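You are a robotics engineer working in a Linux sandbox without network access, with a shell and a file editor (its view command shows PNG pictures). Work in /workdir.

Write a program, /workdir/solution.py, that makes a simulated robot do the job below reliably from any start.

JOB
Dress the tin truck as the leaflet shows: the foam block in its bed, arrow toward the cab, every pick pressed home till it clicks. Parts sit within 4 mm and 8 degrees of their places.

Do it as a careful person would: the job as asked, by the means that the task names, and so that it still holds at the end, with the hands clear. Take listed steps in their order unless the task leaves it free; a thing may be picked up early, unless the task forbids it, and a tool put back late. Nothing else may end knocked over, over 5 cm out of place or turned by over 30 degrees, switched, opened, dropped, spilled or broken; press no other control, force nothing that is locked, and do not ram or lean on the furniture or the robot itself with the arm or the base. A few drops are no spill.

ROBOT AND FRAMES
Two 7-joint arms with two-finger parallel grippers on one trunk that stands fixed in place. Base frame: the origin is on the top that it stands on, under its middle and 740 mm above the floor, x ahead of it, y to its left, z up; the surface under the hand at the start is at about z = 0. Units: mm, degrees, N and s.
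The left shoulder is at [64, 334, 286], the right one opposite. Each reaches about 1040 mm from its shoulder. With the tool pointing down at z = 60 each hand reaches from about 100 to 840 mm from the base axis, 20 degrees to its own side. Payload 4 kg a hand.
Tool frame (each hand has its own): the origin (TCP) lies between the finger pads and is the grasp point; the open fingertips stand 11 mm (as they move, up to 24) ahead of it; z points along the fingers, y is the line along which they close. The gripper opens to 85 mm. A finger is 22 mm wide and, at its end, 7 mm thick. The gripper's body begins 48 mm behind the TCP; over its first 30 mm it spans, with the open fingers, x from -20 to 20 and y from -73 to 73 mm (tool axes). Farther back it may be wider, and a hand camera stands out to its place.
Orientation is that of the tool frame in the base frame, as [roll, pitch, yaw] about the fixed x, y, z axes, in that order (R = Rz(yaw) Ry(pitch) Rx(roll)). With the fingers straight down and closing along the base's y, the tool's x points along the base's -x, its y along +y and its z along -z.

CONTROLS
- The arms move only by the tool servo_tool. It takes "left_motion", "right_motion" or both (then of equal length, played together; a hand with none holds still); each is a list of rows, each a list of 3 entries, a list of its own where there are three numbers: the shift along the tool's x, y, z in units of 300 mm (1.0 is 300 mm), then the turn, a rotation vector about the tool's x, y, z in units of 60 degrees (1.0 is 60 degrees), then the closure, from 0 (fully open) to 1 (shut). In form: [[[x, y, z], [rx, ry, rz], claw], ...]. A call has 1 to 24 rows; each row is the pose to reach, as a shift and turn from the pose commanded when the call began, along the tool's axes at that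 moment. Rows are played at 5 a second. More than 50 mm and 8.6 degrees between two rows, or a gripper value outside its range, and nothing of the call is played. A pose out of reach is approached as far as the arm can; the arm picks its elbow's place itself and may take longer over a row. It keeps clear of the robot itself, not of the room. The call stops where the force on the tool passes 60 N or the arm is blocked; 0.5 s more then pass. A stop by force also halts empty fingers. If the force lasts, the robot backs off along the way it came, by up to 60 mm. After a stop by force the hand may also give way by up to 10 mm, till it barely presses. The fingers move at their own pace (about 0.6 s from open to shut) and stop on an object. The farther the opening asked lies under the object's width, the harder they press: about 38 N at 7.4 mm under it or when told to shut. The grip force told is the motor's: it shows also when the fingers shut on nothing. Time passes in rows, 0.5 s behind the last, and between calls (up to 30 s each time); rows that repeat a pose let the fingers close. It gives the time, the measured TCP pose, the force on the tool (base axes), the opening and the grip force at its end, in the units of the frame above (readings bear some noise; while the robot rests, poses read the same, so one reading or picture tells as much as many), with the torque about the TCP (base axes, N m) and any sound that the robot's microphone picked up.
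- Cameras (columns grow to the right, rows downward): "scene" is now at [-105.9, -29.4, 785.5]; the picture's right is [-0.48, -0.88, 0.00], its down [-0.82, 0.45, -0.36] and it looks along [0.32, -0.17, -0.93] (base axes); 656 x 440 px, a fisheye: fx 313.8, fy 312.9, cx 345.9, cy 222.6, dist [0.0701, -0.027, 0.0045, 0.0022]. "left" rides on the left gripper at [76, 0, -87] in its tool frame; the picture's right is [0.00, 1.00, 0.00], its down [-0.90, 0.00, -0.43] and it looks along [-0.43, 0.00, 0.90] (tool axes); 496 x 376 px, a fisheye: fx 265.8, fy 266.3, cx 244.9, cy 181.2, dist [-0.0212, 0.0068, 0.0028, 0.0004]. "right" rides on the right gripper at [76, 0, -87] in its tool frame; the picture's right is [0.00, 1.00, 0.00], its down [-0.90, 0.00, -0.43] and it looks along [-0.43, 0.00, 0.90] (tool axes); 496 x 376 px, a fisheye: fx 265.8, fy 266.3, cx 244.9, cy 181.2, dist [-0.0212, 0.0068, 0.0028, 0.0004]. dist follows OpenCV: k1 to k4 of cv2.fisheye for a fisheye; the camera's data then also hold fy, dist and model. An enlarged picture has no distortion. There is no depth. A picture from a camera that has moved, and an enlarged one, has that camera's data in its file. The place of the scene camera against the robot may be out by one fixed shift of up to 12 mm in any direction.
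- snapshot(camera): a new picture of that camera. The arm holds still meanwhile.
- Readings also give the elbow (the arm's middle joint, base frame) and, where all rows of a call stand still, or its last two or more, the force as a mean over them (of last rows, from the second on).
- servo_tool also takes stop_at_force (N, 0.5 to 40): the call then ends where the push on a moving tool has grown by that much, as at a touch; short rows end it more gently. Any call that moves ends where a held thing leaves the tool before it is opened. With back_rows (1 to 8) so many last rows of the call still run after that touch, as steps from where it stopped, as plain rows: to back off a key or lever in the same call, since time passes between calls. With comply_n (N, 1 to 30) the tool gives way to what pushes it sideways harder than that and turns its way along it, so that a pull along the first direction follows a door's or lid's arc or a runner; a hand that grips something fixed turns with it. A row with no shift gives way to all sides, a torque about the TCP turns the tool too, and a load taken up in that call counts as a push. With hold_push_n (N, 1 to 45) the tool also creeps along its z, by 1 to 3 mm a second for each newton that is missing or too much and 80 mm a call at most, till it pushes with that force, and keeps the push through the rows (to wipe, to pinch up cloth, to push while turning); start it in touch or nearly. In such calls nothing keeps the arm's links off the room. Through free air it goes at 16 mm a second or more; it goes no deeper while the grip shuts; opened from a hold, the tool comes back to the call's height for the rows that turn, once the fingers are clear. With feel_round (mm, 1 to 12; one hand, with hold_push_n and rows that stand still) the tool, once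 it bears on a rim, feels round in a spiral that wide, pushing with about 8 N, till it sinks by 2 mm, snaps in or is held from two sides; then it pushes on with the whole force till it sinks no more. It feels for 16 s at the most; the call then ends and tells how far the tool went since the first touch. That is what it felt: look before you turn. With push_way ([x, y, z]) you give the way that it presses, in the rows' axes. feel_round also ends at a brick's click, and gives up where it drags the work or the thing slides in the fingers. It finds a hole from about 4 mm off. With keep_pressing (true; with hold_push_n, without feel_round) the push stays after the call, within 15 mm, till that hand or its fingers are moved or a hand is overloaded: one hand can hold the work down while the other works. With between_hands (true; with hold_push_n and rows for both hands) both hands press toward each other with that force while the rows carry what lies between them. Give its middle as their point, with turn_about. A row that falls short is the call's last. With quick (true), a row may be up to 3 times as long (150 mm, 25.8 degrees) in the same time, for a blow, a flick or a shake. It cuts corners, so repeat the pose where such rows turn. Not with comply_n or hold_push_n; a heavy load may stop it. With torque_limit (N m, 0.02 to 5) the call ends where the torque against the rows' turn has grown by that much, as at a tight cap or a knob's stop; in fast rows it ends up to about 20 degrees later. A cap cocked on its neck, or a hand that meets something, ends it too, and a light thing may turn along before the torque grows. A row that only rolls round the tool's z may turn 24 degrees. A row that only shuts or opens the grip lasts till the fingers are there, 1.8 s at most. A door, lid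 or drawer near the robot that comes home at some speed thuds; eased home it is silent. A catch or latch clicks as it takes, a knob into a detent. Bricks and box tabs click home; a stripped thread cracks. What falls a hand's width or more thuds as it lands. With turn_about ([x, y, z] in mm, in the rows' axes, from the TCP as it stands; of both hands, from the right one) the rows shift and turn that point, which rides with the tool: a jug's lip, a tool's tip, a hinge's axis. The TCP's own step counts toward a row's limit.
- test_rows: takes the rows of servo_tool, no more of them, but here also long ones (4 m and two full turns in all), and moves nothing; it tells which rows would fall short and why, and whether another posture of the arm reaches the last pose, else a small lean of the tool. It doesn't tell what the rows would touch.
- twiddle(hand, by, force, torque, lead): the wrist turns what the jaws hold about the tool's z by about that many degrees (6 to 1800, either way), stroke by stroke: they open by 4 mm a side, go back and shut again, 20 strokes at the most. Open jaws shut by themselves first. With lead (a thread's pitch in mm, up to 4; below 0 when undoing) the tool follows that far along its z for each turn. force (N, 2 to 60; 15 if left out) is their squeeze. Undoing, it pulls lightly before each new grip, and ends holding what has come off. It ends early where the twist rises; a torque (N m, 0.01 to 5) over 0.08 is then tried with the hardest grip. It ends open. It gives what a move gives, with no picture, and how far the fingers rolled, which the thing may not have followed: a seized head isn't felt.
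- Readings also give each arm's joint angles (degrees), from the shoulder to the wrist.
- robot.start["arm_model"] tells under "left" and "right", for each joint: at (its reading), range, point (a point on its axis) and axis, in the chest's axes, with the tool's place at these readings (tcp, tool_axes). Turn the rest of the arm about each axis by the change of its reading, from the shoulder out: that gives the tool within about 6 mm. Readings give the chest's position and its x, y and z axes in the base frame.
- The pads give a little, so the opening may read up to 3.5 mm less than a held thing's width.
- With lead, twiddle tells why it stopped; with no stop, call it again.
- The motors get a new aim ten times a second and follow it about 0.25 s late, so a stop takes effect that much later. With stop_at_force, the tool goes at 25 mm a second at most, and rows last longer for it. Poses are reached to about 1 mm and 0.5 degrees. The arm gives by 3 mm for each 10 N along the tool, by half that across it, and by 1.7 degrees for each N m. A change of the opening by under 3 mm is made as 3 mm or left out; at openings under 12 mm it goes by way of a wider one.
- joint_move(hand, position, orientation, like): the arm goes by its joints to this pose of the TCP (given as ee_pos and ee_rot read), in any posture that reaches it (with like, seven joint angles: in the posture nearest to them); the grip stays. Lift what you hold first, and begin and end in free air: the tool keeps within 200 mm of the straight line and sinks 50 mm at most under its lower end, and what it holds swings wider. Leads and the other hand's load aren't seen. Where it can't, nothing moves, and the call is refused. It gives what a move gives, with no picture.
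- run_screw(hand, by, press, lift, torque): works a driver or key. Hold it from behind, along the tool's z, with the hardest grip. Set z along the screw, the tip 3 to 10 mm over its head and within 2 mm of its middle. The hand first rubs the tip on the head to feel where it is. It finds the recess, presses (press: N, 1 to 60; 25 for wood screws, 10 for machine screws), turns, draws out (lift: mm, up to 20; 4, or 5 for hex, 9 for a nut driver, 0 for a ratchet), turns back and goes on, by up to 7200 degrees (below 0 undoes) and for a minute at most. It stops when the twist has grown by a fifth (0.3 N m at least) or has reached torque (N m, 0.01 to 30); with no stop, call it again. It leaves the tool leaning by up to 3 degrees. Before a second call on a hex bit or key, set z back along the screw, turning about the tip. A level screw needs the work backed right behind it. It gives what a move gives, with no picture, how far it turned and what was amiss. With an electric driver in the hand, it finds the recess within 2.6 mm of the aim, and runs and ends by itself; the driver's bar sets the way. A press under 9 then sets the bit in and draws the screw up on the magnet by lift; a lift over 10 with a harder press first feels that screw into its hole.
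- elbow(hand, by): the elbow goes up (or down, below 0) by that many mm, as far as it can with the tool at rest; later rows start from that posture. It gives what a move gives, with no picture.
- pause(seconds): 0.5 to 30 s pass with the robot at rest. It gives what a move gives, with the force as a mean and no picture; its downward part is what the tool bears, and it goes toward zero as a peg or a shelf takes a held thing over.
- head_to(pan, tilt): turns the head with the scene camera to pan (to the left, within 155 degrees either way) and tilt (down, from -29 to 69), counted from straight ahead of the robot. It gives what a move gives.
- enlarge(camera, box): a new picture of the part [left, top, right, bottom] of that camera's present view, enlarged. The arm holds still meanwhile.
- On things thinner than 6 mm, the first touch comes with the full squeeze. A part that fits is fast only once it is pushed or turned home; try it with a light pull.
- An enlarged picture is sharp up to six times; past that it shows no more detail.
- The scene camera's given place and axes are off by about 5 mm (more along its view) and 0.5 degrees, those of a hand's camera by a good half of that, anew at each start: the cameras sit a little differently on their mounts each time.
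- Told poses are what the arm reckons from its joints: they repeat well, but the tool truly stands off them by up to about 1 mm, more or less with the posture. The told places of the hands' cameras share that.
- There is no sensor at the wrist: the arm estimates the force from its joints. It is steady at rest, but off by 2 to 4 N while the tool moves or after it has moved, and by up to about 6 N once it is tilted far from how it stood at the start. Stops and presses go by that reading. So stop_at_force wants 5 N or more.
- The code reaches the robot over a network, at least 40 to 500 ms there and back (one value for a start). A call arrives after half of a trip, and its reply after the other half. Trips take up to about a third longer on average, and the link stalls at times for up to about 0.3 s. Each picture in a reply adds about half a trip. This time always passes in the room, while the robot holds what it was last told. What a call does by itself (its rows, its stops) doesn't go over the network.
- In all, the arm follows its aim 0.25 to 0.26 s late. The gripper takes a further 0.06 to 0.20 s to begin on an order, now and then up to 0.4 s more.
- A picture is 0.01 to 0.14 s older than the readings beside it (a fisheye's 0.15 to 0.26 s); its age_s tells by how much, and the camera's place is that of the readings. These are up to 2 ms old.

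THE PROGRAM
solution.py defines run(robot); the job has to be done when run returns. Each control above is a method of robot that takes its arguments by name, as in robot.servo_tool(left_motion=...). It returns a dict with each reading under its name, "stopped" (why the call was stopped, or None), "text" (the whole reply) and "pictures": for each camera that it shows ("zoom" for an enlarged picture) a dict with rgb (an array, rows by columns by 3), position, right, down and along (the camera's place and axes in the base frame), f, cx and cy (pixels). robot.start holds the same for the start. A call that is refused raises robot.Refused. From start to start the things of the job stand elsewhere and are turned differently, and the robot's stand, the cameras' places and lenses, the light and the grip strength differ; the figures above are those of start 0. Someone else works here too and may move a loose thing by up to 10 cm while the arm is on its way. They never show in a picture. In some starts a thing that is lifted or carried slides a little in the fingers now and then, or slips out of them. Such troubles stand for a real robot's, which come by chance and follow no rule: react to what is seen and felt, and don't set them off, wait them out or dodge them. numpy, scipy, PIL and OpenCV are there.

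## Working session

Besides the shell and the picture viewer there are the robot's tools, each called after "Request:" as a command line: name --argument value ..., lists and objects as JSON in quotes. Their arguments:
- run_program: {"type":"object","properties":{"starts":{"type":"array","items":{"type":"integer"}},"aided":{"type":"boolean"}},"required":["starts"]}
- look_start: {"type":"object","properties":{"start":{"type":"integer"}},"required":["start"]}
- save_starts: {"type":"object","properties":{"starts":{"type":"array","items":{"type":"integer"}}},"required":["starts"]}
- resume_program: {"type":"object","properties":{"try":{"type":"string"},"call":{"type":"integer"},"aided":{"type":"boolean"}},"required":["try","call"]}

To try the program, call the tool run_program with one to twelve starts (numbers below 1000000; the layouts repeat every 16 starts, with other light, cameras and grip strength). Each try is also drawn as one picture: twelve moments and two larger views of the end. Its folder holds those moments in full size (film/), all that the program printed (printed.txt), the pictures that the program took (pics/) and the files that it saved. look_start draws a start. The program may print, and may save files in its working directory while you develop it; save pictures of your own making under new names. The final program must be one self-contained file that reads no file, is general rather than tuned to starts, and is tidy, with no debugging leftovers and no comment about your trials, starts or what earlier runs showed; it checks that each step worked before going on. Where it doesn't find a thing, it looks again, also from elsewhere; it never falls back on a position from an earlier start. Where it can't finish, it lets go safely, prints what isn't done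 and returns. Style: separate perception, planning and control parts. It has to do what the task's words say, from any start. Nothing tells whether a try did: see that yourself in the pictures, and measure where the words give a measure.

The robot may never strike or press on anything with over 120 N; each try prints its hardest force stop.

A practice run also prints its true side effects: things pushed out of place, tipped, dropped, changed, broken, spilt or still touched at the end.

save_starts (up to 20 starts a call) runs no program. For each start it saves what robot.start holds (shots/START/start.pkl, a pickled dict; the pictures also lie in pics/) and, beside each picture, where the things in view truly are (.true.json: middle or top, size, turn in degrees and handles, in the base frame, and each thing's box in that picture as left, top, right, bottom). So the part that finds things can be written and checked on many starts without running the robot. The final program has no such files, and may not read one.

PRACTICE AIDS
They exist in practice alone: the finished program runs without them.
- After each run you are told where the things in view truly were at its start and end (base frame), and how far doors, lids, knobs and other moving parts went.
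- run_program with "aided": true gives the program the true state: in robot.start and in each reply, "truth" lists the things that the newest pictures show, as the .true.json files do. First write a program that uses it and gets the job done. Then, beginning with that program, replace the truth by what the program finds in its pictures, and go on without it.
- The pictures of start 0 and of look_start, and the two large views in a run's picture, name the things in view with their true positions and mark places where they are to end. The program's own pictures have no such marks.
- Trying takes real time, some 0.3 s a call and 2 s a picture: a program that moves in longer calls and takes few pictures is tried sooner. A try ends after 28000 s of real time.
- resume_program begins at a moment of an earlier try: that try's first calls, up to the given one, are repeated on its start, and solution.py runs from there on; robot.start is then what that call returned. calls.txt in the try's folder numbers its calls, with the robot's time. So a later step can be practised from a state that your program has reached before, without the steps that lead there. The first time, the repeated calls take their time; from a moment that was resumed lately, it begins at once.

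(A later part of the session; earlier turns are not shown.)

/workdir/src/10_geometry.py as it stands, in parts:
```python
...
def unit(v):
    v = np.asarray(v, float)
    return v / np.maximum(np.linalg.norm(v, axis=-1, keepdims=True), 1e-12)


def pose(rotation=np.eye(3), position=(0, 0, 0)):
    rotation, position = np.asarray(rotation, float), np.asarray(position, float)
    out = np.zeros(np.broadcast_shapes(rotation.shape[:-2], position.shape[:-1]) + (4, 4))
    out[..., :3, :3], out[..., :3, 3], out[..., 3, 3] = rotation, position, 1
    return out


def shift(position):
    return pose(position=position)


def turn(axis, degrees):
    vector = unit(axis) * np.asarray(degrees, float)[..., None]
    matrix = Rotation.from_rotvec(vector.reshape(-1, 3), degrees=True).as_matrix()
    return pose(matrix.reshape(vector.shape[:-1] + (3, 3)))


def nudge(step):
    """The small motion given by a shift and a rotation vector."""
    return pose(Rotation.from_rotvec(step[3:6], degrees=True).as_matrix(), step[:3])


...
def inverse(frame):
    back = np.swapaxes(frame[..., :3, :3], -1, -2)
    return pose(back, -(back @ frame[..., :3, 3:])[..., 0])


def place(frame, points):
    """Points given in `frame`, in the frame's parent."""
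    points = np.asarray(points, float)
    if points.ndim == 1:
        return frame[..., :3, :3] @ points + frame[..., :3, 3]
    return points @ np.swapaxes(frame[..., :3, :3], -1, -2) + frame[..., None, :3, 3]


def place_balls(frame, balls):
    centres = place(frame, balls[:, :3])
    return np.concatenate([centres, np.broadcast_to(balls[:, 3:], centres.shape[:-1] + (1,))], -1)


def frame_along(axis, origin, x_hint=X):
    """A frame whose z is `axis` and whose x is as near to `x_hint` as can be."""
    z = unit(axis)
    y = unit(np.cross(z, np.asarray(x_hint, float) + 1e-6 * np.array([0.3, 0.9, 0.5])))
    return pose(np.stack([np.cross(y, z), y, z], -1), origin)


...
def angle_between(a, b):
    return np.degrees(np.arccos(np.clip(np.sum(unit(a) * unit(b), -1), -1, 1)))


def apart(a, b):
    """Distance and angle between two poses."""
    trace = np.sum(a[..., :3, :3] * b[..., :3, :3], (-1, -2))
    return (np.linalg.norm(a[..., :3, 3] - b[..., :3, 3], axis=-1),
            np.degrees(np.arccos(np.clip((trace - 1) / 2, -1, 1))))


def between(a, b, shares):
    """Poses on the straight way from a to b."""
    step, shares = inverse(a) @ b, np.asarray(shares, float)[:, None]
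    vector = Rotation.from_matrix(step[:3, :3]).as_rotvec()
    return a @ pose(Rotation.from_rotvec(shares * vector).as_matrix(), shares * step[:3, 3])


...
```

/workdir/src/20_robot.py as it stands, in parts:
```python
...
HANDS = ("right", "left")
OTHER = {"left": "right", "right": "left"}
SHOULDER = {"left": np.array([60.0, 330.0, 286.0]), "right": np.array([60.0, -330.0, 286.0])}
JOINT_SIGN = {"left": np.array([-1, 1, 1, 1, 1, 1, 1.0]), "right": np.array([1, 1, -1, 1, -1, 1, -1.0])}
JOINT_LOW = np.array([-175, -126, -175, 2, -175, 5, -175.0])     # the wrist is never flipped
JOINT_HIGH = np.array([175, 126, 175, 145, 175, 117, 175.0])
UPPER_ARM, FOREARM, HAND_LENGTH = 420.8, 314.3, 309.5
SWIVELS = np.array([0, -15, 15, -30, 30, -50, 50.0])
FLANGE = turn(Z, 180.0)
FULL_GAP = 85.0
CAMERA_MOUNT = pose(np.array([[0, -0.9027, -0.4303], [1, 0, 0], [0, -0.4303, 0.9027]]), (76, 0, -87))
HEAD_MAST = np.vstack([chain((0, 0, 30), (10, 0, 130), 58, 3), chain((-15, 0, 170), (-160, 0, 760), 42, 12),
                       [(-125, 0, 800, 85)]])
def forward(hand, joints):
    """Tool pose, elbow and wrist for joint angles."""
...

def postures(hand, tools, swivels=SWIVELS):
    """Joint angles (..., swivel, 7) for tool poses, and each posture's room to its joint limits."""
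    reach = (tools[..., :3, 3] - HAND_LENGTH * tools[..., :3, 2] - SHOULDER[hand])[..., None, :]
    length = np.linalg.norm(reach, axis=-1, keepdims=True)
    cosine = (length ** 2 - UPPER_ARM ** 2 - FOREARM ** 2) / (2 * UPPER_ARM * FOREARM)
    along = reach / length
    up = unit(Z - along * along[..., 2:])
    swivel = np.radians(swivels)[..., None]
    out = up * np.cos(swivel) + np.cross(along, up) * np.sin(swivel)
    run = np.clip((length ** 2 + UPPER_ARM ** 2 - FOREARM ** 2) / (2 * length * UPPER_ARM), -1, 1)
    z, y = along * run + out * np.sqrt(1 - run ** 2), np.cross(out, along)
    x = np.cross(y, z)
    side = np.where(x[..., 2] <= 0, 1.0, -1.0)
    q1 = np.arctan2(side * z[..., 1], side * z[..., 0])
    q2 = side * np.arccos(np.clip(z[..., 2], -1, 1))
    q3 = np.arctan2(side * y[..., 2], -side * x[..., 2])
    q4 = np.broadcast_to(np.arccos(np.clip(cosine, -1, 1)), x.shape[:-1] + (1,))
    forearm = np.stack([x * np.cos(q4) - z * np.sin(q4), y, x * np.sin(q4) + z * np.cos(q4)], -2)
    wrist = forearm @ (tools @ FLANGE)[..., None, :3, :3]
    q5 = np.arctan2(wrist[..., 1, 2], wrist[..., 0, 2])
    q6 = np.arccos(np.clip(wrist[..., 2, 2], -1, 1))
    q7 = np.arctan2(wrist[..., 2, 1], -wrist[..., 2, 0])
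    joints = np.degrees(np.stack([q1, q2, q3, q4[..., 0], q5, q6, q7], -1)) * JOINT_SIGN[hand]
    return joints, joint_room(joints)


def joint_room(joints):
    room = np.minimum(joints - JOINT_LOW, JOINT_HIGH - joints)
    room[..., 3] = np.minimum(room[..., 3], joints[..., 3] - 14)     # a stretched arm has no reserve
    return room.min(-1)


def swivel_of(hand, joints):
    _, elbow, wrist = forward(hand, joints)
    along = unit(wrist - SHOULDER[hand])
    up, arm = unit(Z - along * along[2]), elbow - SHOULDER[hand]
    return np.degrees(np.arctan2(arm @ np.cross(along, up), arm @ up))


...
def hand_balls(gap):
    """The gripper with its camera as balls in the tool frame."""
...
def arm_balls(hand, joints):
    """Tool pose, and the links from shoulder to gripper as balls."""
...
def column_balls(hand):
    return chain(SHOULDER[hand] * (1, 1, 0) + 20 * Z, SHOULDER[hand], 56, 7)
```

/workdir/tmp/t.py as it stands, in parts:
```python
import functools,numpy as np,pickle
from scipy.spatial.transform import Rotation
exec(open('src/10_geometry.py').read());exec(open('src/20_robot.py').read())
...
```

```bash
cd /workdir; for d in runs/01[1-9]*; do echo $d; grep -E '^(T|snap|zoom|moves|cpu)' $d/printed.txt | tail -5; ls -l --time-style=full-iso $d/printed.txt; done
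```

```text
runs/011_start0
moves 2.143610954284668 10.1
snap 1.4114949703216553
zoom 1.4080617427825928
cpu 0.08705282211303711 2
T 1671.3419089317322 1686.081651210785
-rw-r--r-- 1 agent agent 904 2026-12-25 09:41:26.078292707 +0000 runs/011_start0/printed.txt
runs/011_start1
moves 1.8091955184936523 10.0
snap 1.2994537353515625
zoom 1.1874351501464844
cpu 0.08643293380737305 2
T 1692.826158285141 1705.7068648338318
-rw-r--r-- 1 agent agent 900 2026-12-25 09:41:45.706293535 +0000 runs/011_start1/printed.txt
runs/011_start2
moves 1.8216338157653809 9.7
snap 1.445495367050171
zoom 0.9019412994384766
cpu 0.08617186546325684 2
T 1673.5309991836548 1687.0244507789612
-rw-r--r-- 1 agent agent 897 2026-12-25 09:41:27.022292747 +0000 runs/011_start2/printed.txt
runs/011_start3
moves 2.029367685317993 9.7
snap 1.3912036418914795
zoom 1.1903507709503174
cpu 0.08352947235107422 2
T 1672.5918843746185 1686.9164872169495
-rw-r--r-- 1 agent agent 908 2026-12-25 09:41:26.914292742 +0000 runs/011_start3/printed.txt
runs/011_start4
moves 1.693113088607788 9.2
snap 1.0793046951293945
zoom 0.8196325302124023
cpu 0.08336567878723145 2
T 1690.2522976398468 1701.89288854599
-rw-r--r-- 1 agent agent 893 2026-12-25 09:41:41.890293374 +0000 runs/011_start4/printed.txt
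runs/011_start5
moves 2.026489496231079 8.9
snap 1.2493793964385986
zoom 0.8566474914550781
cpu 0.1360311508178711 2
T 1671.6663765907288 1684.6720440387726
-rw-r--r-- 1 agent agent 901 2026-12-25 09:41:24.670292648 +0000 runs/011_start5/printed.txt
```

```bash
cd /workdir; python3 - <<'E'
import pickle
s=pickle.load(open('shots/3/start.pkl','rb'))
print({k:v for k,v in s['pictures']['right'].items() if k!='rgb'})
P=pickle.load(open('runs/005_start2/p.pkl','rb'))
print({k:v for k,v in P['foam'].items() if k not in('rgb','truth')})
print(s.keys())
E
cat runs/010_start6/printed.txt | tail -22 | cut -c1-220
cat > src/00_head.py <<'E'
"""Dress the tin truck: the foam block goes into the bed, then twelve picks are pressed into it.

Parts: geometry, models of the robot and the things, perception, planning, control, and the job.
"""
import functools
from dataclasses import dataclass, field

import cv2
import numpy as np
from scipy.optimize import least_squares
from scipy.spatial.transform import Rotation

cv2.setNumThreads(1)


class Setback(Exception):
    """A step did not work; it may be tried again."""
E
python3 - <<'E'
import re
p='/workdir/src/20_robot.py'; s=open(p).read()
a=s.index('def postures'); b=s.index('def joint_room')
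s=s[:a]+'''def posture(hand, tools):
    """Joint angles, elbow up, that reach the tool poses. Out of reach, the arm comes out stretched."""
    reach = tools[..., :3, 3] - HAND_LENGTH * tools[..., :3, 2] - SHOULDER[hand]
    length = np.linalg.norm(reach, axis=-1)
    bend = np.arccos(np.clip((length ** 2 - UPPER_ARM ** 2 - FOREARM ** 2) / (2 * UPPER_ARM * FOREARM), -1, 1))
    lean = np.arccos(reach[..., 2] / length) - np.arctan2(FOREARM * np.sin(bend), UPPER_ARM + FOREARM * np.cos(bend))
    heading = np.arctan2(reach[..., 1], reach[..., 0])
    wrist = inverse(turn(Z, np.degrees(heading)) @ turn(Y, np.degrees(lean + bend))) @ tools @ FLANGE
    angles = [heading, lean, np.zeros_like(lean), bend, np.arctan2(wrist[..., 1, 2], wrist[..., 0, 2]),
              np.arccos(np.clip(wrist[..., 2, 2], -1, 1)), np.arctan2(wrist[..., 2, 1], -wrist[..., 2, 0])]
    return np.degrees(np.stack(angles, -1)) * JOINT_SIGN[hand]


'''+s[b:]
s=s.replace("SWIVELS = np.array([0, -15, 15, -30, 30, -50, 50.0])\n","")
s=s.replace('''JOINT_LOW = np.array([-175, -126, -175, 2, -175, 5, -175.0])     # the wrist is never flipped
JOINT_HIGH = np.array([175, 126, 175, 145, 175, 117, 175.0])''','''JOINT_LOW = np.array([-150, -126, -175, 14, -170, 12, -170.0])   # the arm is never stretched, the wrist never flipped
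JOINT_HIGH = np.array([150, 126, 175, 145, 170, 117, 170.0])''')
s=s.replace('''    room = np.minimum(joints - JOINT_LOW, JOINT_HIGH - joints)
    room[..., 3] = np.minimum(room[..., 3], joints[..., 3] - 14)     # a stretched arm has no reserve
    return room.min(-1)
''','''    return np.minimum(joints - JOINT_LOW, JOINT_HIGH - joints).min(-1)
''')
open(p,'w').write(s)
E
cat > src/50_world.py <<'E'
# =============================================================================
# Planning: obstacles and routes
# =============================================================================

class World:
    """What the arms must keep clear of: the table, the wall, and named groups of boxes and balls."""

    def __init__(self, boxes=(), balls=()):
        self.boxes, self.balls = dict(boxes), dict(balls)    # name: (frame, boxes) and name: balls

    def without(self, *names):
        return World(*({name: item for name, item in group.items() if name not in names}
                       for group in (self.boxes, self.balls)))

    def plus(self, **balls):
        return World(self.boxes, {**self.balls, **balls})

    def gaps(self, balls, enough=60.0, table=True):
        """Each ball's distance to the nearest obstacle, up to `enough`."""
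        flat = balls.reshape(-1, 4).astype(np.float32)
        points, radius = flat[:, :3], flat[:, 3]
        gap = np.minimum(WALL_Y - points[:, 1], radius + enough)
        if table:
            gap = np.minimum(gap, points[:, 2])
        reach = (radius + enough) ** 2
        for frame, boxes in self.boxes.values():
            local = place(inverse(frame), points).astype(np.float32)
            near = np.flatnonzero(outside_box(local, boxes[:, 0::2].min(0), boxes[:, 1::2].max(0)) < reach)
            for box in boxes:
                gap[near] = np.minimum(gap[near], box_distance(local[near], box[0::2], box[1::2]))
        for group in self.balls.values():
            low, high = (group[:, :3] - group[:, 3:]).min(0), (group[:, :3] + group[:, 3:]).max(0)
            near = np.flatnonzero(outside_box(points, low, high) < reach)
            for part in np.array_split(near, len(near) // 8000 + 1):
                gap[part] = np.minimum(gap[part], (cdist(points[part], group[:, :3]) - group[:, 3]).min(1))
        return (gap - radius).reshape(balls.shape[:-1])

    def room(self, balls, enough=60.0, table=True):
        return self.gaps(balls, enough, table).min(-1)


def outside_box(points, low, high):
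    """Squared distance of points from a box."""
    over = points - np.clip(points, low.astype(points.dtype), high.astype(points.dtype))
    return np.einsum("ij,ij->i", over, over)


def box_distance(points, low, high):
    over = np.maximum(low - points, points - high)
    return np.linalg.norm(np.maximum(over, 0), axis=1) + np.minimum(over.max(1), 0)


def ball_room(some, others):
    """Distance between two sets of balls, for stacks of them."""
    a, b = some[..., :3], others[..., :3]
    square = (a * a).sum(-1)[..., :, None] + (b * b).sum(-1)[..., None, :] - 2 * a @ np.swapaxes(b, -1, -2)
    return (np.sqrt(np.maximum(square, 0)) - some[..., :, None, 3] - others[..., None, :, 3]).min((-1, -2))


def link_room(world, hand, joints):
    """Room round the arm's links, and between the gripper and the arm that carries it."""
    tool, links = arm_balls(hand, joints)
    bulk = place_balls(tool, HAND_BULK)
    own = np.minimum(ball_room(bulk, links[..., :5, :]), ball_room(links[..., 9:, :], column_balls(hand)))
    return np.minimum(world.without(hand + " column").room(links), own + 10)


def reachable(world, hand, tools, joint_margin=4.0, link_margin=15.0):
    """Which tool poses the arm can take, and its joint angles there."""
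    joints = posture(hand, tools)
    wrist = tools[..., :3, 3] - HAND_LENGTH * tools[..., :3, 2] - SHOULDER[hand]
    good = np.array((joint_room(joints) > joint_margin) & (np.hypot(wrist[..., 0], wrist[..., 1]) > 90))
    good[good] = link_room(world, hand, joints[good]) > link_margin
    return good, joints


def effort(start, joints):
    """Roughly the seconds that it takes from one posture to another."""
    change = np.abs(joints - start)
    return (change.max(-1) + 0.3 * change.sum(-1)) / 60


def plan_route(world, hand, start, goal, balls, margin=30.0):
    """Tool poses along a free way between two postures; `balls` are the gripper and its load."""
    def room(joints):
        tools = forward(hand, joints)[0]
        return np.minimum(world.room(place_balls(tools, balls), margin + 1), link_room(world, hand, joints))

    def leg(a, b, step):
        return np.linspace(a, b, int(np.abs(a - b).max() / step) + 2)

    def is_free(corners):
        joints = np.vstack([leg(a, b, 2.5) for a, b in zip(corners, corners[1:])])
        wanted = np.minimum(margin, np.minimum(first + 0.5 * np.abs(joints - start).max(1),
                                               last + 0.5 * np.abs(joints - goal).max(1)) - 3)
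        return all((room(joints[k::4]) >= wanted[k::4]).all() for k in range(min(4, len(joints))))

    def detours():
        yield []
        ends = forward(hand, np.array([start, goal]))[0]
        for rise in (70, 150, 240):
            raised = posture(hand, shift(rise * Z) @ ends)
            raised += 360 * np.round((np.array([start, goal]) - raised) / 360)
            raised = [joints for joints in raised if joint_room(joints) > 0]
            yield from ([joints] for joints in raised)
            yield raised
        random = np.random.default_rng(0)
        vias = start + (goal - start) * random.random((600, 7)) + random.normal(size=(600, 7)) * DETOUR_SPREAD
        vias = vias[(joint_room(vias) > 3) & reachable(world, hand, forward(hand, vias)[0])[0]]
        vias = vias[room(vias) >= margin]
        vias = vias[np.argsort(effort(start, vias) + effort(goal, vias))][:60]
        out = [via for via in vias if is_free([start, via])]
        back = [via for via in vias if is_free([via, goal])]
        pairs = sorted(((a, b) for a in out for b in back),
                       key=lambda pair: effort(start, pair[0]) + effort(*pair) + effort(pair[1], goal))
        yield from map(list, pairs[:80])

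    first, last = room(np.array([start, goal]))
    for vias in detours():
        corners = [start, *vias, goal]
        if is_free(corners):
            return forward(hand, np.vstack([leg(a, b, 0.5) for a, b in zip(corners, corners[1:])]))[0]
    raise Setback(f"no free way for the {hand} arm")
E
cat >> src/20_robot.py <<'E'
E
python3 - <<'E'
p='/workdir/src/20_robot.py'; s=open(p).read()
s=s.replace('''HEAD_MAST =''','''HAND_BULK = np.array([(0, 0, -20, 45), (0, 0, -85, 70), (70, 0, -125, 50), (0, 0, -170, 45.0)])
DETOUR_SPREAD = np.array([20, 20, 0, 25, 20, 20, 15.0])
WALL_Y = 430.0                                                   # a wall runs close behind the left shoulder
HEAD_MAST =''')
open(p,'w').write(s)
p='/workdir/src/00_head.py'; s=open(p).read()
s=s.replace("from scipy.spatial.transform","from scipy.spatial.distance import cdist\nfrom scipy.spatial.transform")
open(p,'w').write(s)
E
cat > src/40_picture.py <<'E'
# =============================================================================
# Perception: pictures
# =============================================================================

class Picture:
    """A picture with its camera. `mounts` holds each camera's measured offset from its told place."""

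    def __init__(self, data, camera, mounts, tool=None):
        self.rgb, self.camera, self.mounts, self.tool = np.asarray(data["rgb"]), camera, mounts, tool
        axes = Rotation.from_matrix(np.array([data["right"], data["down"], data["along"]], float).T).as_matrix()
        self.told = pose(axes, data["position"])
        self.focal = np.array([data["f"], data.get("fy", data["f"])], float)
        self.middle = np.array([data["cx"], data["cy"]], float)
        self.lens = np.array(data["dist"]) if data.get("model") == "fisheye" else None
        self.size = np.array(self.rgb.shape[1::-1])

    @property
    def frame(self):
        return self.told @ self.mounts[self.camera]

    @property
    def eye(self):
        return self.frame[:3, 3]

    def _lens_factor(self, angle):
        return np.polyval(np.append(self.lens[::-1], 1), angle * angle)

    def project(self, points, frame=None):
        frame = self.frame if frame is None else frame
        local = (points - frame[:3, 3]) @ frame[:3, :3]
        if self.lens is None:
            scale = 1 / np.maximum(local[..., 2], 1e-3)
        else:
            off = np.maximum(np.hypot(local[..., 0], local[..., 1]), 1e-6)
            angle = np.arctan2(off, local[..., 2])
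            scale = angle * self._lens_factor(angle) / off
        return local[..., :2] * scale[..., None] * self.focal + self.middle

    def rays(self, pixels):
        flat = (np.asarray(pixels, float) - self.middle) / self.focal
        if self.lens is None:
            depth = np.ones(flat.shape[:-1])
        else:
            angle = off = np.maximum(np.linalg.norm(flat, axis=-1), 1e-6)
            for _ in range(6):
                angle = off / self._lens_factor(angle)
            depth = off / np.tan(angle)
        return unit(np.concatenate([flat, depth[..., None]], -1)) @ self.frame[:3, :3].T

    def on_level(self, pixels, height):
        """Where the pixels' rays meet a level plane."""
        rays = self.rays(pixels)
        return self.eye + rays * ((height - self.eye[2]) / np.minimum(rays[..., 2:], -1e-3))

    def holds(self, pixels, border=0):
        return ((pixels >= border) & (pixels <= self.size - 1 - border)).all(-1)

    def pixels_per_mm(self, point):
        return self.focal[0] / np.linalg.norm(point - self.eye)
E
cat > src/60_control.py <<'E'
# =============================================================================
# Control: the arms, the grippers and the cameras
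# =============================================================================

class Arms:
    """Moves the robot and keeps its latest readings."""

    ROW_MM, ROW_DEGREES, ROWS_PER_CALL = 46.0, 8.0, 20

    def __init__(self, robot):
        self.robot, self.reading, self.sounds = robot, dict(robot.start), []
        self.claw = {hand: 0.0 for hand in HANDS}
        self.mounts = {camera: np.eye(4) for camera in (*HANDS, "scene")}

    def call(self, control, **arguments):
        try:
            reply = getattr(self.robot, control)(**arguments)
        except self.robot.Refused as refusal:
            raise Setback(f"{control} was refused: {refusal}") from refusal
        self.reading.update(reply)
        if reply.get("heard"):
            self.sounds.append(str(reply["heard"]))
        return reply

    def tool(self, hand):
        rotation = Rotation.from_euler("xyz", self.reading[hand + "_ee_rot"], degrees=True)
        return pose(rotation.as_matrix(), self.reading[hand + "_ee_pos"])

    def joints(self, hand):
        return np.array(self.reading[hand + "_joint angles"], float)

    def plain_joints(self, hand):
        """The elbow-up posture that the arm's present one stands for."""
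        plain, true = posture(hand, self.tool(hand)), self.joints(hand)
        plain[4:] += 360 * np.round((true[4:] - plain[4:]) / 360)
        return plain

    def gap(self, hand):
        return float(self.reading[hand + "_finger_gap"])

    def force(self, hand):
        return np.array(self.reading[hand + "_wrist_force"], float)

    def play(self, hand, tools, **options):
        """One row for each tool pose. Tells whether the call was stopped."""
        steps = inverse(self.tool(hand)) @ np.asarray(tools)
        turns = Rotation.from_matrix(steps[:, :3, :3]).as_rotvec(degrees=True)
        rows = [[(step[:3, 3] / 300).tolist(), (vector / 60).tolist(), self.claw[hand]]
                for step, vector in zip(steps, turns)]
        return bool(self.call("servo_tool", **{hand + "_motion": rows}, **options)["stopped"])

    def follow(self, hand, way, row_mm=ROW_MM, **options):
        """Follow closely spaced tool poses. Tells whether the move was stopped."""
        distance, angle = apart(way[:-1], way[1:])
        progress = np.append(0, np.cumsum(np.maximum(distance / row_mm, angle / self.ROW_DEGREES)))
        marks = np.linspace(0, progress[-1], int(progress[-1] * 1.08) + 2)[1:]
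        rows = way[np.minimum(np.searchsorted(progress, marks), len(way) - 1)]
        rows[-1] = way[-1]
        for part in np.array_split(rows, -(-len(rows) // self.ROWS_PER_CALL)):
            if self.play(hand, part, **options):
                return True
            distance, angle = apart(self.tool(hand), part[-1])
            if distance > 12 or angle > 4:
                return True
        return False

    def slide(self, hand, *goals, row_mm=30.0, **options):
        """Go in straight lines through the poses. Tells whether the move was stopped."""
        corners = [self.tool(hand), *goals]
        way = np.vstack([between(a, b, np.linspace(0, 1, 400)) for a, b in zip(corners, corners[1:])])
        return self.follow(hand, way, row_mm, **options)

    def travel(self, world, hand, goal, balls):
        """Go to a tool pose by a free way."""
        for _ in range(3):
            self.follow(hand, plan_route(world, hand, self.plain_joints(hand), posture(hand, goal), balls))
            if abs(swivel_of(hand, self.joints(hand))) > 20:
                self.call("elbow", hand=hand, by=200)
            distance, angle = apart(self.tool(hand), goal)
            if distance < 5 and angle < 2:
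                return
        raise Setback(f"the {hand} arm did not get to its goal")

    def set_gap(self, hand, gap):
        self.claw[hand] = float(np.clip(1 - gap / FULL_GAP, 0, 1))
        self.play(hand, [self.tool(hand)] * 2)
        return self.gap(hand)

    def snapshot(self, camera):
        data = self.call("snapshot", camera=camera)["pictures"][camera]
        return Picture(data, camera, self.mounts, self.tool(camera) if camera in HANDS else None)

    def enlarge(self, camera, box):
        data = self.call("enlarge", camera=camera, box=[int(round(edge)) for edge in box])["pictures"]["zoom"]
        return Picture(data, camera, self.mounts, self.tool(camera) if camera in HANDS else None)
E
cat > dev/build.sh <<'E'
#!/bin/bash
# usage: build.sh out [extra files]
cd /workdir; out=$1; shift
python3 - "$out" src/*.py "$@" <<'P'
import sys
open(sys.argv[1],'w').write("\n\n\n".join(open(f).read().strip("\n") for f in sys.argv[2:])+"\n")
P
E
chmod +x dev/build.sh
```

```text
{'position': array([ 359.4, -466.5,  499.6]), 'right': array([-1.6e-03,  1.0e+00, -5.0e-04]), 'down': array([0.9029, 0.0016, 0.4298]), 'along': array([ 4.298e-01,  2.000e-04, -9.029e-01]), 'f': 265.8, 'cx': 244.9, 'cy': 181.2, 'fy': 266.3, 'dist': array([-0.0212,  0.0068,  0.0028,  0.0004]), 'model': 'fisheye', 'age_s': 0.195}
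{'position': array([ 475.9, -478.1,  400.5]), 'right': array([-0.0013,  1.    , -0.0059]), 'down': array([1.0e+00, 1.3e-03, 6.0e-04]), 'along': array([ 6.0e-04, -5.9e-03, -1.0e+00]), 'f': 685.3, 'cx': 246.1, 'cy': 250.0, 'age_s': 0.199}
dict_keys(['stopped', 'text', 'time_s', 'left_ee_pos', 'left_ee_rot', 'left_wrist_force', 'left_wrist_torque', 'left_finger_gap', 'left_grasp_force', 'left_joint angles', 'left_elbow', 'right_ee_pos', 'right_ee_rot', 'right_wrist_force', 'right_wrist_torque', 'right_finger_gap', 'right_grasp_force', 'right_joint angles', 'right_elbow', 'chest position', 'chest axes', 'head pan, tilt', 'pictures', 'arm_model'])
 [347.7, -301.2, 168.2] [0.2, 0.8, 0.7] 45.1 24.2 None 
 [347.6, -301.1, 167.3] [-0.3, -0.1, -1.6] 45.1 24.5 None 
 [347.7, -301.0, 166.5] [-0.3, 1.2, 1.2] 45.1 24.3 None 
 [347.8, -301.0, 166.0] [-0.3, 1.4, 2.4] 45.1 23.9 None 
 [347.8, -301.4, 165.6] [-0.5, 1.2, 3.5] 45.1 24.8 None 
 [347.8, -301.2, 165.3] [-1.3, 1.2, 4.1] 45.1 24.0 None 
 [347.9, -301.2, 164.8] [-1.4, 1.1, 4.8] 45.1 24.6 None 
 [347.8, -301.3, 162.4] [-1.1, 0.9, 3.8] 45.1 24.5 None 
 [348.0, -301.3, 162.0] [-1.4, 2.0, 6.9] 45.1 24.4 None 
 [348.1, -301.3, 161.9] [-1.7, 1.9, 7.9] 45.1 24.5 None 
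 [348.7, -301.0, 160.2] [1.0, 1.6, 5.1] 45.1 24.3 None snap
joint angles: [60.1, 18.5, 68.8, 127.8, -23.6, 48.3, 114.1]
right_elbow: [136.8, -213.8, 683.0]
right joints allow a turn about the tool's z of: [350.0, -80.0]
chest position: [-0.1, 0.1, 285.9]
chest axes: [[1.0, 0.0, 0.0], [0.0, 1.0, 0.0], [0.0, 0.0, 1.0]]
head pan, tilt: [-41.5, 50.2]
heard: snap
obs3 [([348.0, -301.0, 138.0], 2), ([347.0, -233.0, 102.0], 0)]
 [348.5, -300.9, 160.4] [1.2, 0.9, 0.5] 55.7 0.0 None 
move right [ 349. -301.  281.] err [-1.6 -0.6 -2. ] 0.6 [83.4, -7.9, 71.7, 114.4, 8.4, 67.8, 75.1]
obs4 [([348.0, -301.0, 138.0], 0), ([347.0, -233.0, 102.0], 0)]
```

```bash
cd /workdir; cat > src/52_views.py <<'E'
def looking_poses(spot, directions, distance):
    """Tool poses, at all rolls, whose camera sees `spot` from `directions` in the free part of its picture."""
    eyes = frame_along(-unit(directions), spot + unit(directions) * distance)
    frames = eyes[:, None] @ turn(Z, np.arange(0, 360, 15.0))
    return (frames @ inverse(CAMERA_MOUNT @ turn(X, FREE_VIEW_TILT))).reshape(-1, 4, 4)


def directions_round(leans, step=30):
    """Unit vectors that lean from the vertical by these angles, to all sides."""
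    return np.vstack([(turn(Z, np.arange(0, 360, step if lean else 360.0)) @ turn(Y, lean))[:, :3, 2]
                      for lean in leans])


def best_pose(world, hand, start, tools, costs, balls, margin=25.0):
    """The cheapest of the tool poses that is free and within reach, or None."""
    good, joints = reachable(world, hand, tools, 8.0, margin)
    costs = costs + effort(start, joints) + 0.05 * np.maximum(0, 25 - joint_room(joints))
    order = np.flatnonzero(good)[np.argsort(costs[good])]
    for part in np.array_split(order, len(order) // 60 + 1):
        free = part[world.room(place_balls(tools[part], balls)) > margin]
        if len(free):
            return tools[free[0]]
    return None
E
sed -i 's/^HAND_BULK/FREE_VIEW_TILT = 14.0                                            # the fingers hide the lower part of its picture\nHAND_BULK/' src/20_robot.py
cat > dev/d1.py <<'E'
import pickle,time
def run(robot):
    A=Arms(robot); out=[]
    def world(hand):
        o=OTHER[hand]; t,l=arm_balls(o,A.joints(o))
        return World({'all':(np.eye(4),np.array([[-300,800,-1100,400,0,270.]]))},{'mast':HEAD_MAST,'left column':column_balls('left'),'right column':column_balls('right'),'other':np.vstack([l,place_balls(t,hand_balls(85))])})
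    def look(hand,x,y):
        d=directions_round([0,10,20,30]); T=looking_poses(np.array([x,y,0.]),d,510)
        g=best_pose(world(hand),hand,A.plain_joints(hand),T,np.repeat(angle_between(d,Z)*0.3,24),hand_balls(85))
        t0=A.reading['time_s']; q0=A.joints(hand)
        try: A.travel(world(hand),hand,g,hand_balls(85))
        except Setback as e: print('!!',e)
        print(hand,x,y,np.round(posture(hand,g)),np.round(A.joints(hand)),'sw',round(swivel_of(hand,A.joints(hand))),'t',round(A.reading['time_s']-t0,1),np.round(apart(A.tool(hand),g),1))
        for kind in ('full','zoom'):
            r=robot.snapshot(camera=hand) if kind=='full' else robot.enlarge(camera=hand,box=[130,0,360,230])
            out.append(dict(r['pictures'][hand if kind=='full' else 'zoom'],camera=hand,tool=A.tool(hand),kind=kind,truth=r['truth']))
    for x,y in ((500,-80),(500,160),(210,150)): look('left',x,y)
    for x,y in ((160,-760),(160,-540),(470,-760),(470,-540),(500,-310),(240,-310),(150,-90)): look('right',x,y)
    pickle.dump(out,open('s.pkl','wb'))
E
dev/build.sh solution.py dev/d1.py
cat > dev/fake.py <<'E'
import sys,pickle,numpy as np,time
sys.path.insert(0,'/workdir')
import solution as S
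from scipy.spatial.transform import Rotation as Rot
class Fake:
    class Refused(Exception): pass
    def __init__(s,n): s.start=pickle.load(open(f'/workdir/shots/{n}/start.pkl','rb')); s.r=dict(s.start); s.n=0
    def servo_tool(s,**k):
        h='left' if 'left_motion' in k else 'right'; rows=k[h+'_motion']
        T=S.pose(Rot.from_euler('xyz',s.r[h+'_ee_rot'],degrees=True).as_matrix(),s.r[h+'_ee_pos']); prev=T
        for r in rows:
            U=T@S.nudge(np.r_[np.array(r[0])*300,np.array(r[1])*60]); d,a=S.apart(prev,U); assert d<50 and a<8.6,(d,a); prev=U
        s.r[h+'_ee_pos']=U[:3,3]; s.r[h+'_ee_rot']=Rot.from_matrix(U[:3,:3]).as_euler('xyz',degrees=True); s.r[h+'_joint angles']=S.posture(h,U); s.r['time_s']+=0.2*len(rows)+.6
        return s.r
    def elbow(s,**k): return s.r
    def snapshot(s,camera): return dict(s.start,truth=[])
    def enlarge(s,camera,box): return dict(pictures={'zoom':{}},truth=[])
if __name__=='__main__':
    import os; os.chdir('/workdir/tmp')
    for n in sys.argv[1:]:
        t=time.time(); S.run(Fake(int(n))); print(time.time()-t)
E
python3 dev/fake.py 6 10
```

```text
left 500 -80 [39. 25.  0. 57. -4. 88. 21.] [39. 25.  0. 57. -4. 88. 21.] sw 0 t 5.6 [0. 0.]
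left 500 160 [14.  7.  0. 81. -6. 82. 32.] [14.  7.  0. 81. -6. 82. 32.] sw 0 t 1.8 [0. 0.]
left 210 150 [ 25.  -5.   0.  93. -10.  98. 124.] [ 25.  -5.   0.  93. -10.  98. 124.] sw 0 t 3.6 [0. 0.]
right 160 -760 [-92.  12.  -0.  76. -11.  90.  77.] [-92.  12.  -0.  76. -11.  90.  77.] sw 0 t 6.6 [0. 0.]
right 160 -540 [-95. -18.  -0. 103. -11.  93.  79.] [-95. -18.  -0. 103. -11.  93.  79.] sw 0 t 1.8 [0. 0.]
right 470 -760 [-50.  24.  -0.  59.  -4.  87.  20.] [-50.  24.  -0.  59.  -4.  87.  20.] sw 0 t 2.6 [0. 0.]
right 470 -540 [-36.   6.  -0.  82.  -7.  82.  36.] [-36.   6.  -0.  82.  -7.  82.  36.] sw 0 t 1.6 [0. 0.]
right 500 -310 [-7.  3. -0. 85. -7. 82. 37.] [-7.  3. -0. 85. -7. 82. 37.] sw 0 t 1.6 [0. 0.]
right 240 -310 [-34. -23.  -0. 106. -12.  98.  93.] [-34. -23.  -0. 106. -12.  98.  93.] sw 0 t 2.0 [0. 0.]
right 150 -90 [ 42. -11.  -0.  98. -11.  93.  93.] [ 42. -11.  -0.  98. -11.  93.  93.] sw 0 t 3.2 [0. 0.]
1.0131645202636719
left 500 -80 [39. 25.  0. 57. -4. 88. 21.] [39. 25.  0. 57. -4. 88. 21.] sw 0 t 7.6 [0. 0.]
left 500 160 [14.  7.  0. 81. -6. 82. 32.] [14.  7.  0. 81. -6. 82. 32.] sw 0 t 1.8 [0. 0.]
left 210 150 [ 25.  -5.   0.  93. -10.  98. 124.] [ 25.  -5.   0.  93. -10.  98. 124.] sw 0 t 3.6 [0. 0.]
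right 160 -760 [-61.  15.  -0.  71.  12.  93. -88.] [-61.  15.  -0.  71.  12.  93. -88.] sw 0 t 2.4 [0. 0.]
right 160 -540 [-34. -17.  -0. 102.  11.  94. -85.] [-34. -17.  -0. 102.  11.  94. -85.] sw 0 t 1.8 [0. 0.]
right 470 -760 [-40.  26.  -0.  56.   7.  89. -35.] [-40.  26.  -0.  56.   7.  89. -35.] sw 0 t 2.4 [0. 0.]
right 470 -540 [-17.   7.  -0.  81.   8.  83. -43.] [-17.   7.  -0.  81.   8.  83. -43.] sw 0 t 1.8 [0. 0.]
right 500 -310 [ 13.   4.  -0.  84.   8.  83. -44.] [ 13.   4.  -0.  84.   8.  83. -44.] sw 0 t 1.6 [0. 0.]
right 240 -310 [ 47. -24.  -0. 106.  12.  98. -91.] [ 47. -24.  -0. 106.  12.  98. -91.] sw 0 t 2.0 [0. 0.]
right 150 -90 [ 97. -14.  -0. 101.  11.  92. -81.] [ 97. -14.  -0. 101.  11.  92. -81.] sw 0 t 2.8 [0. 0.]
1.0513155460357666
```

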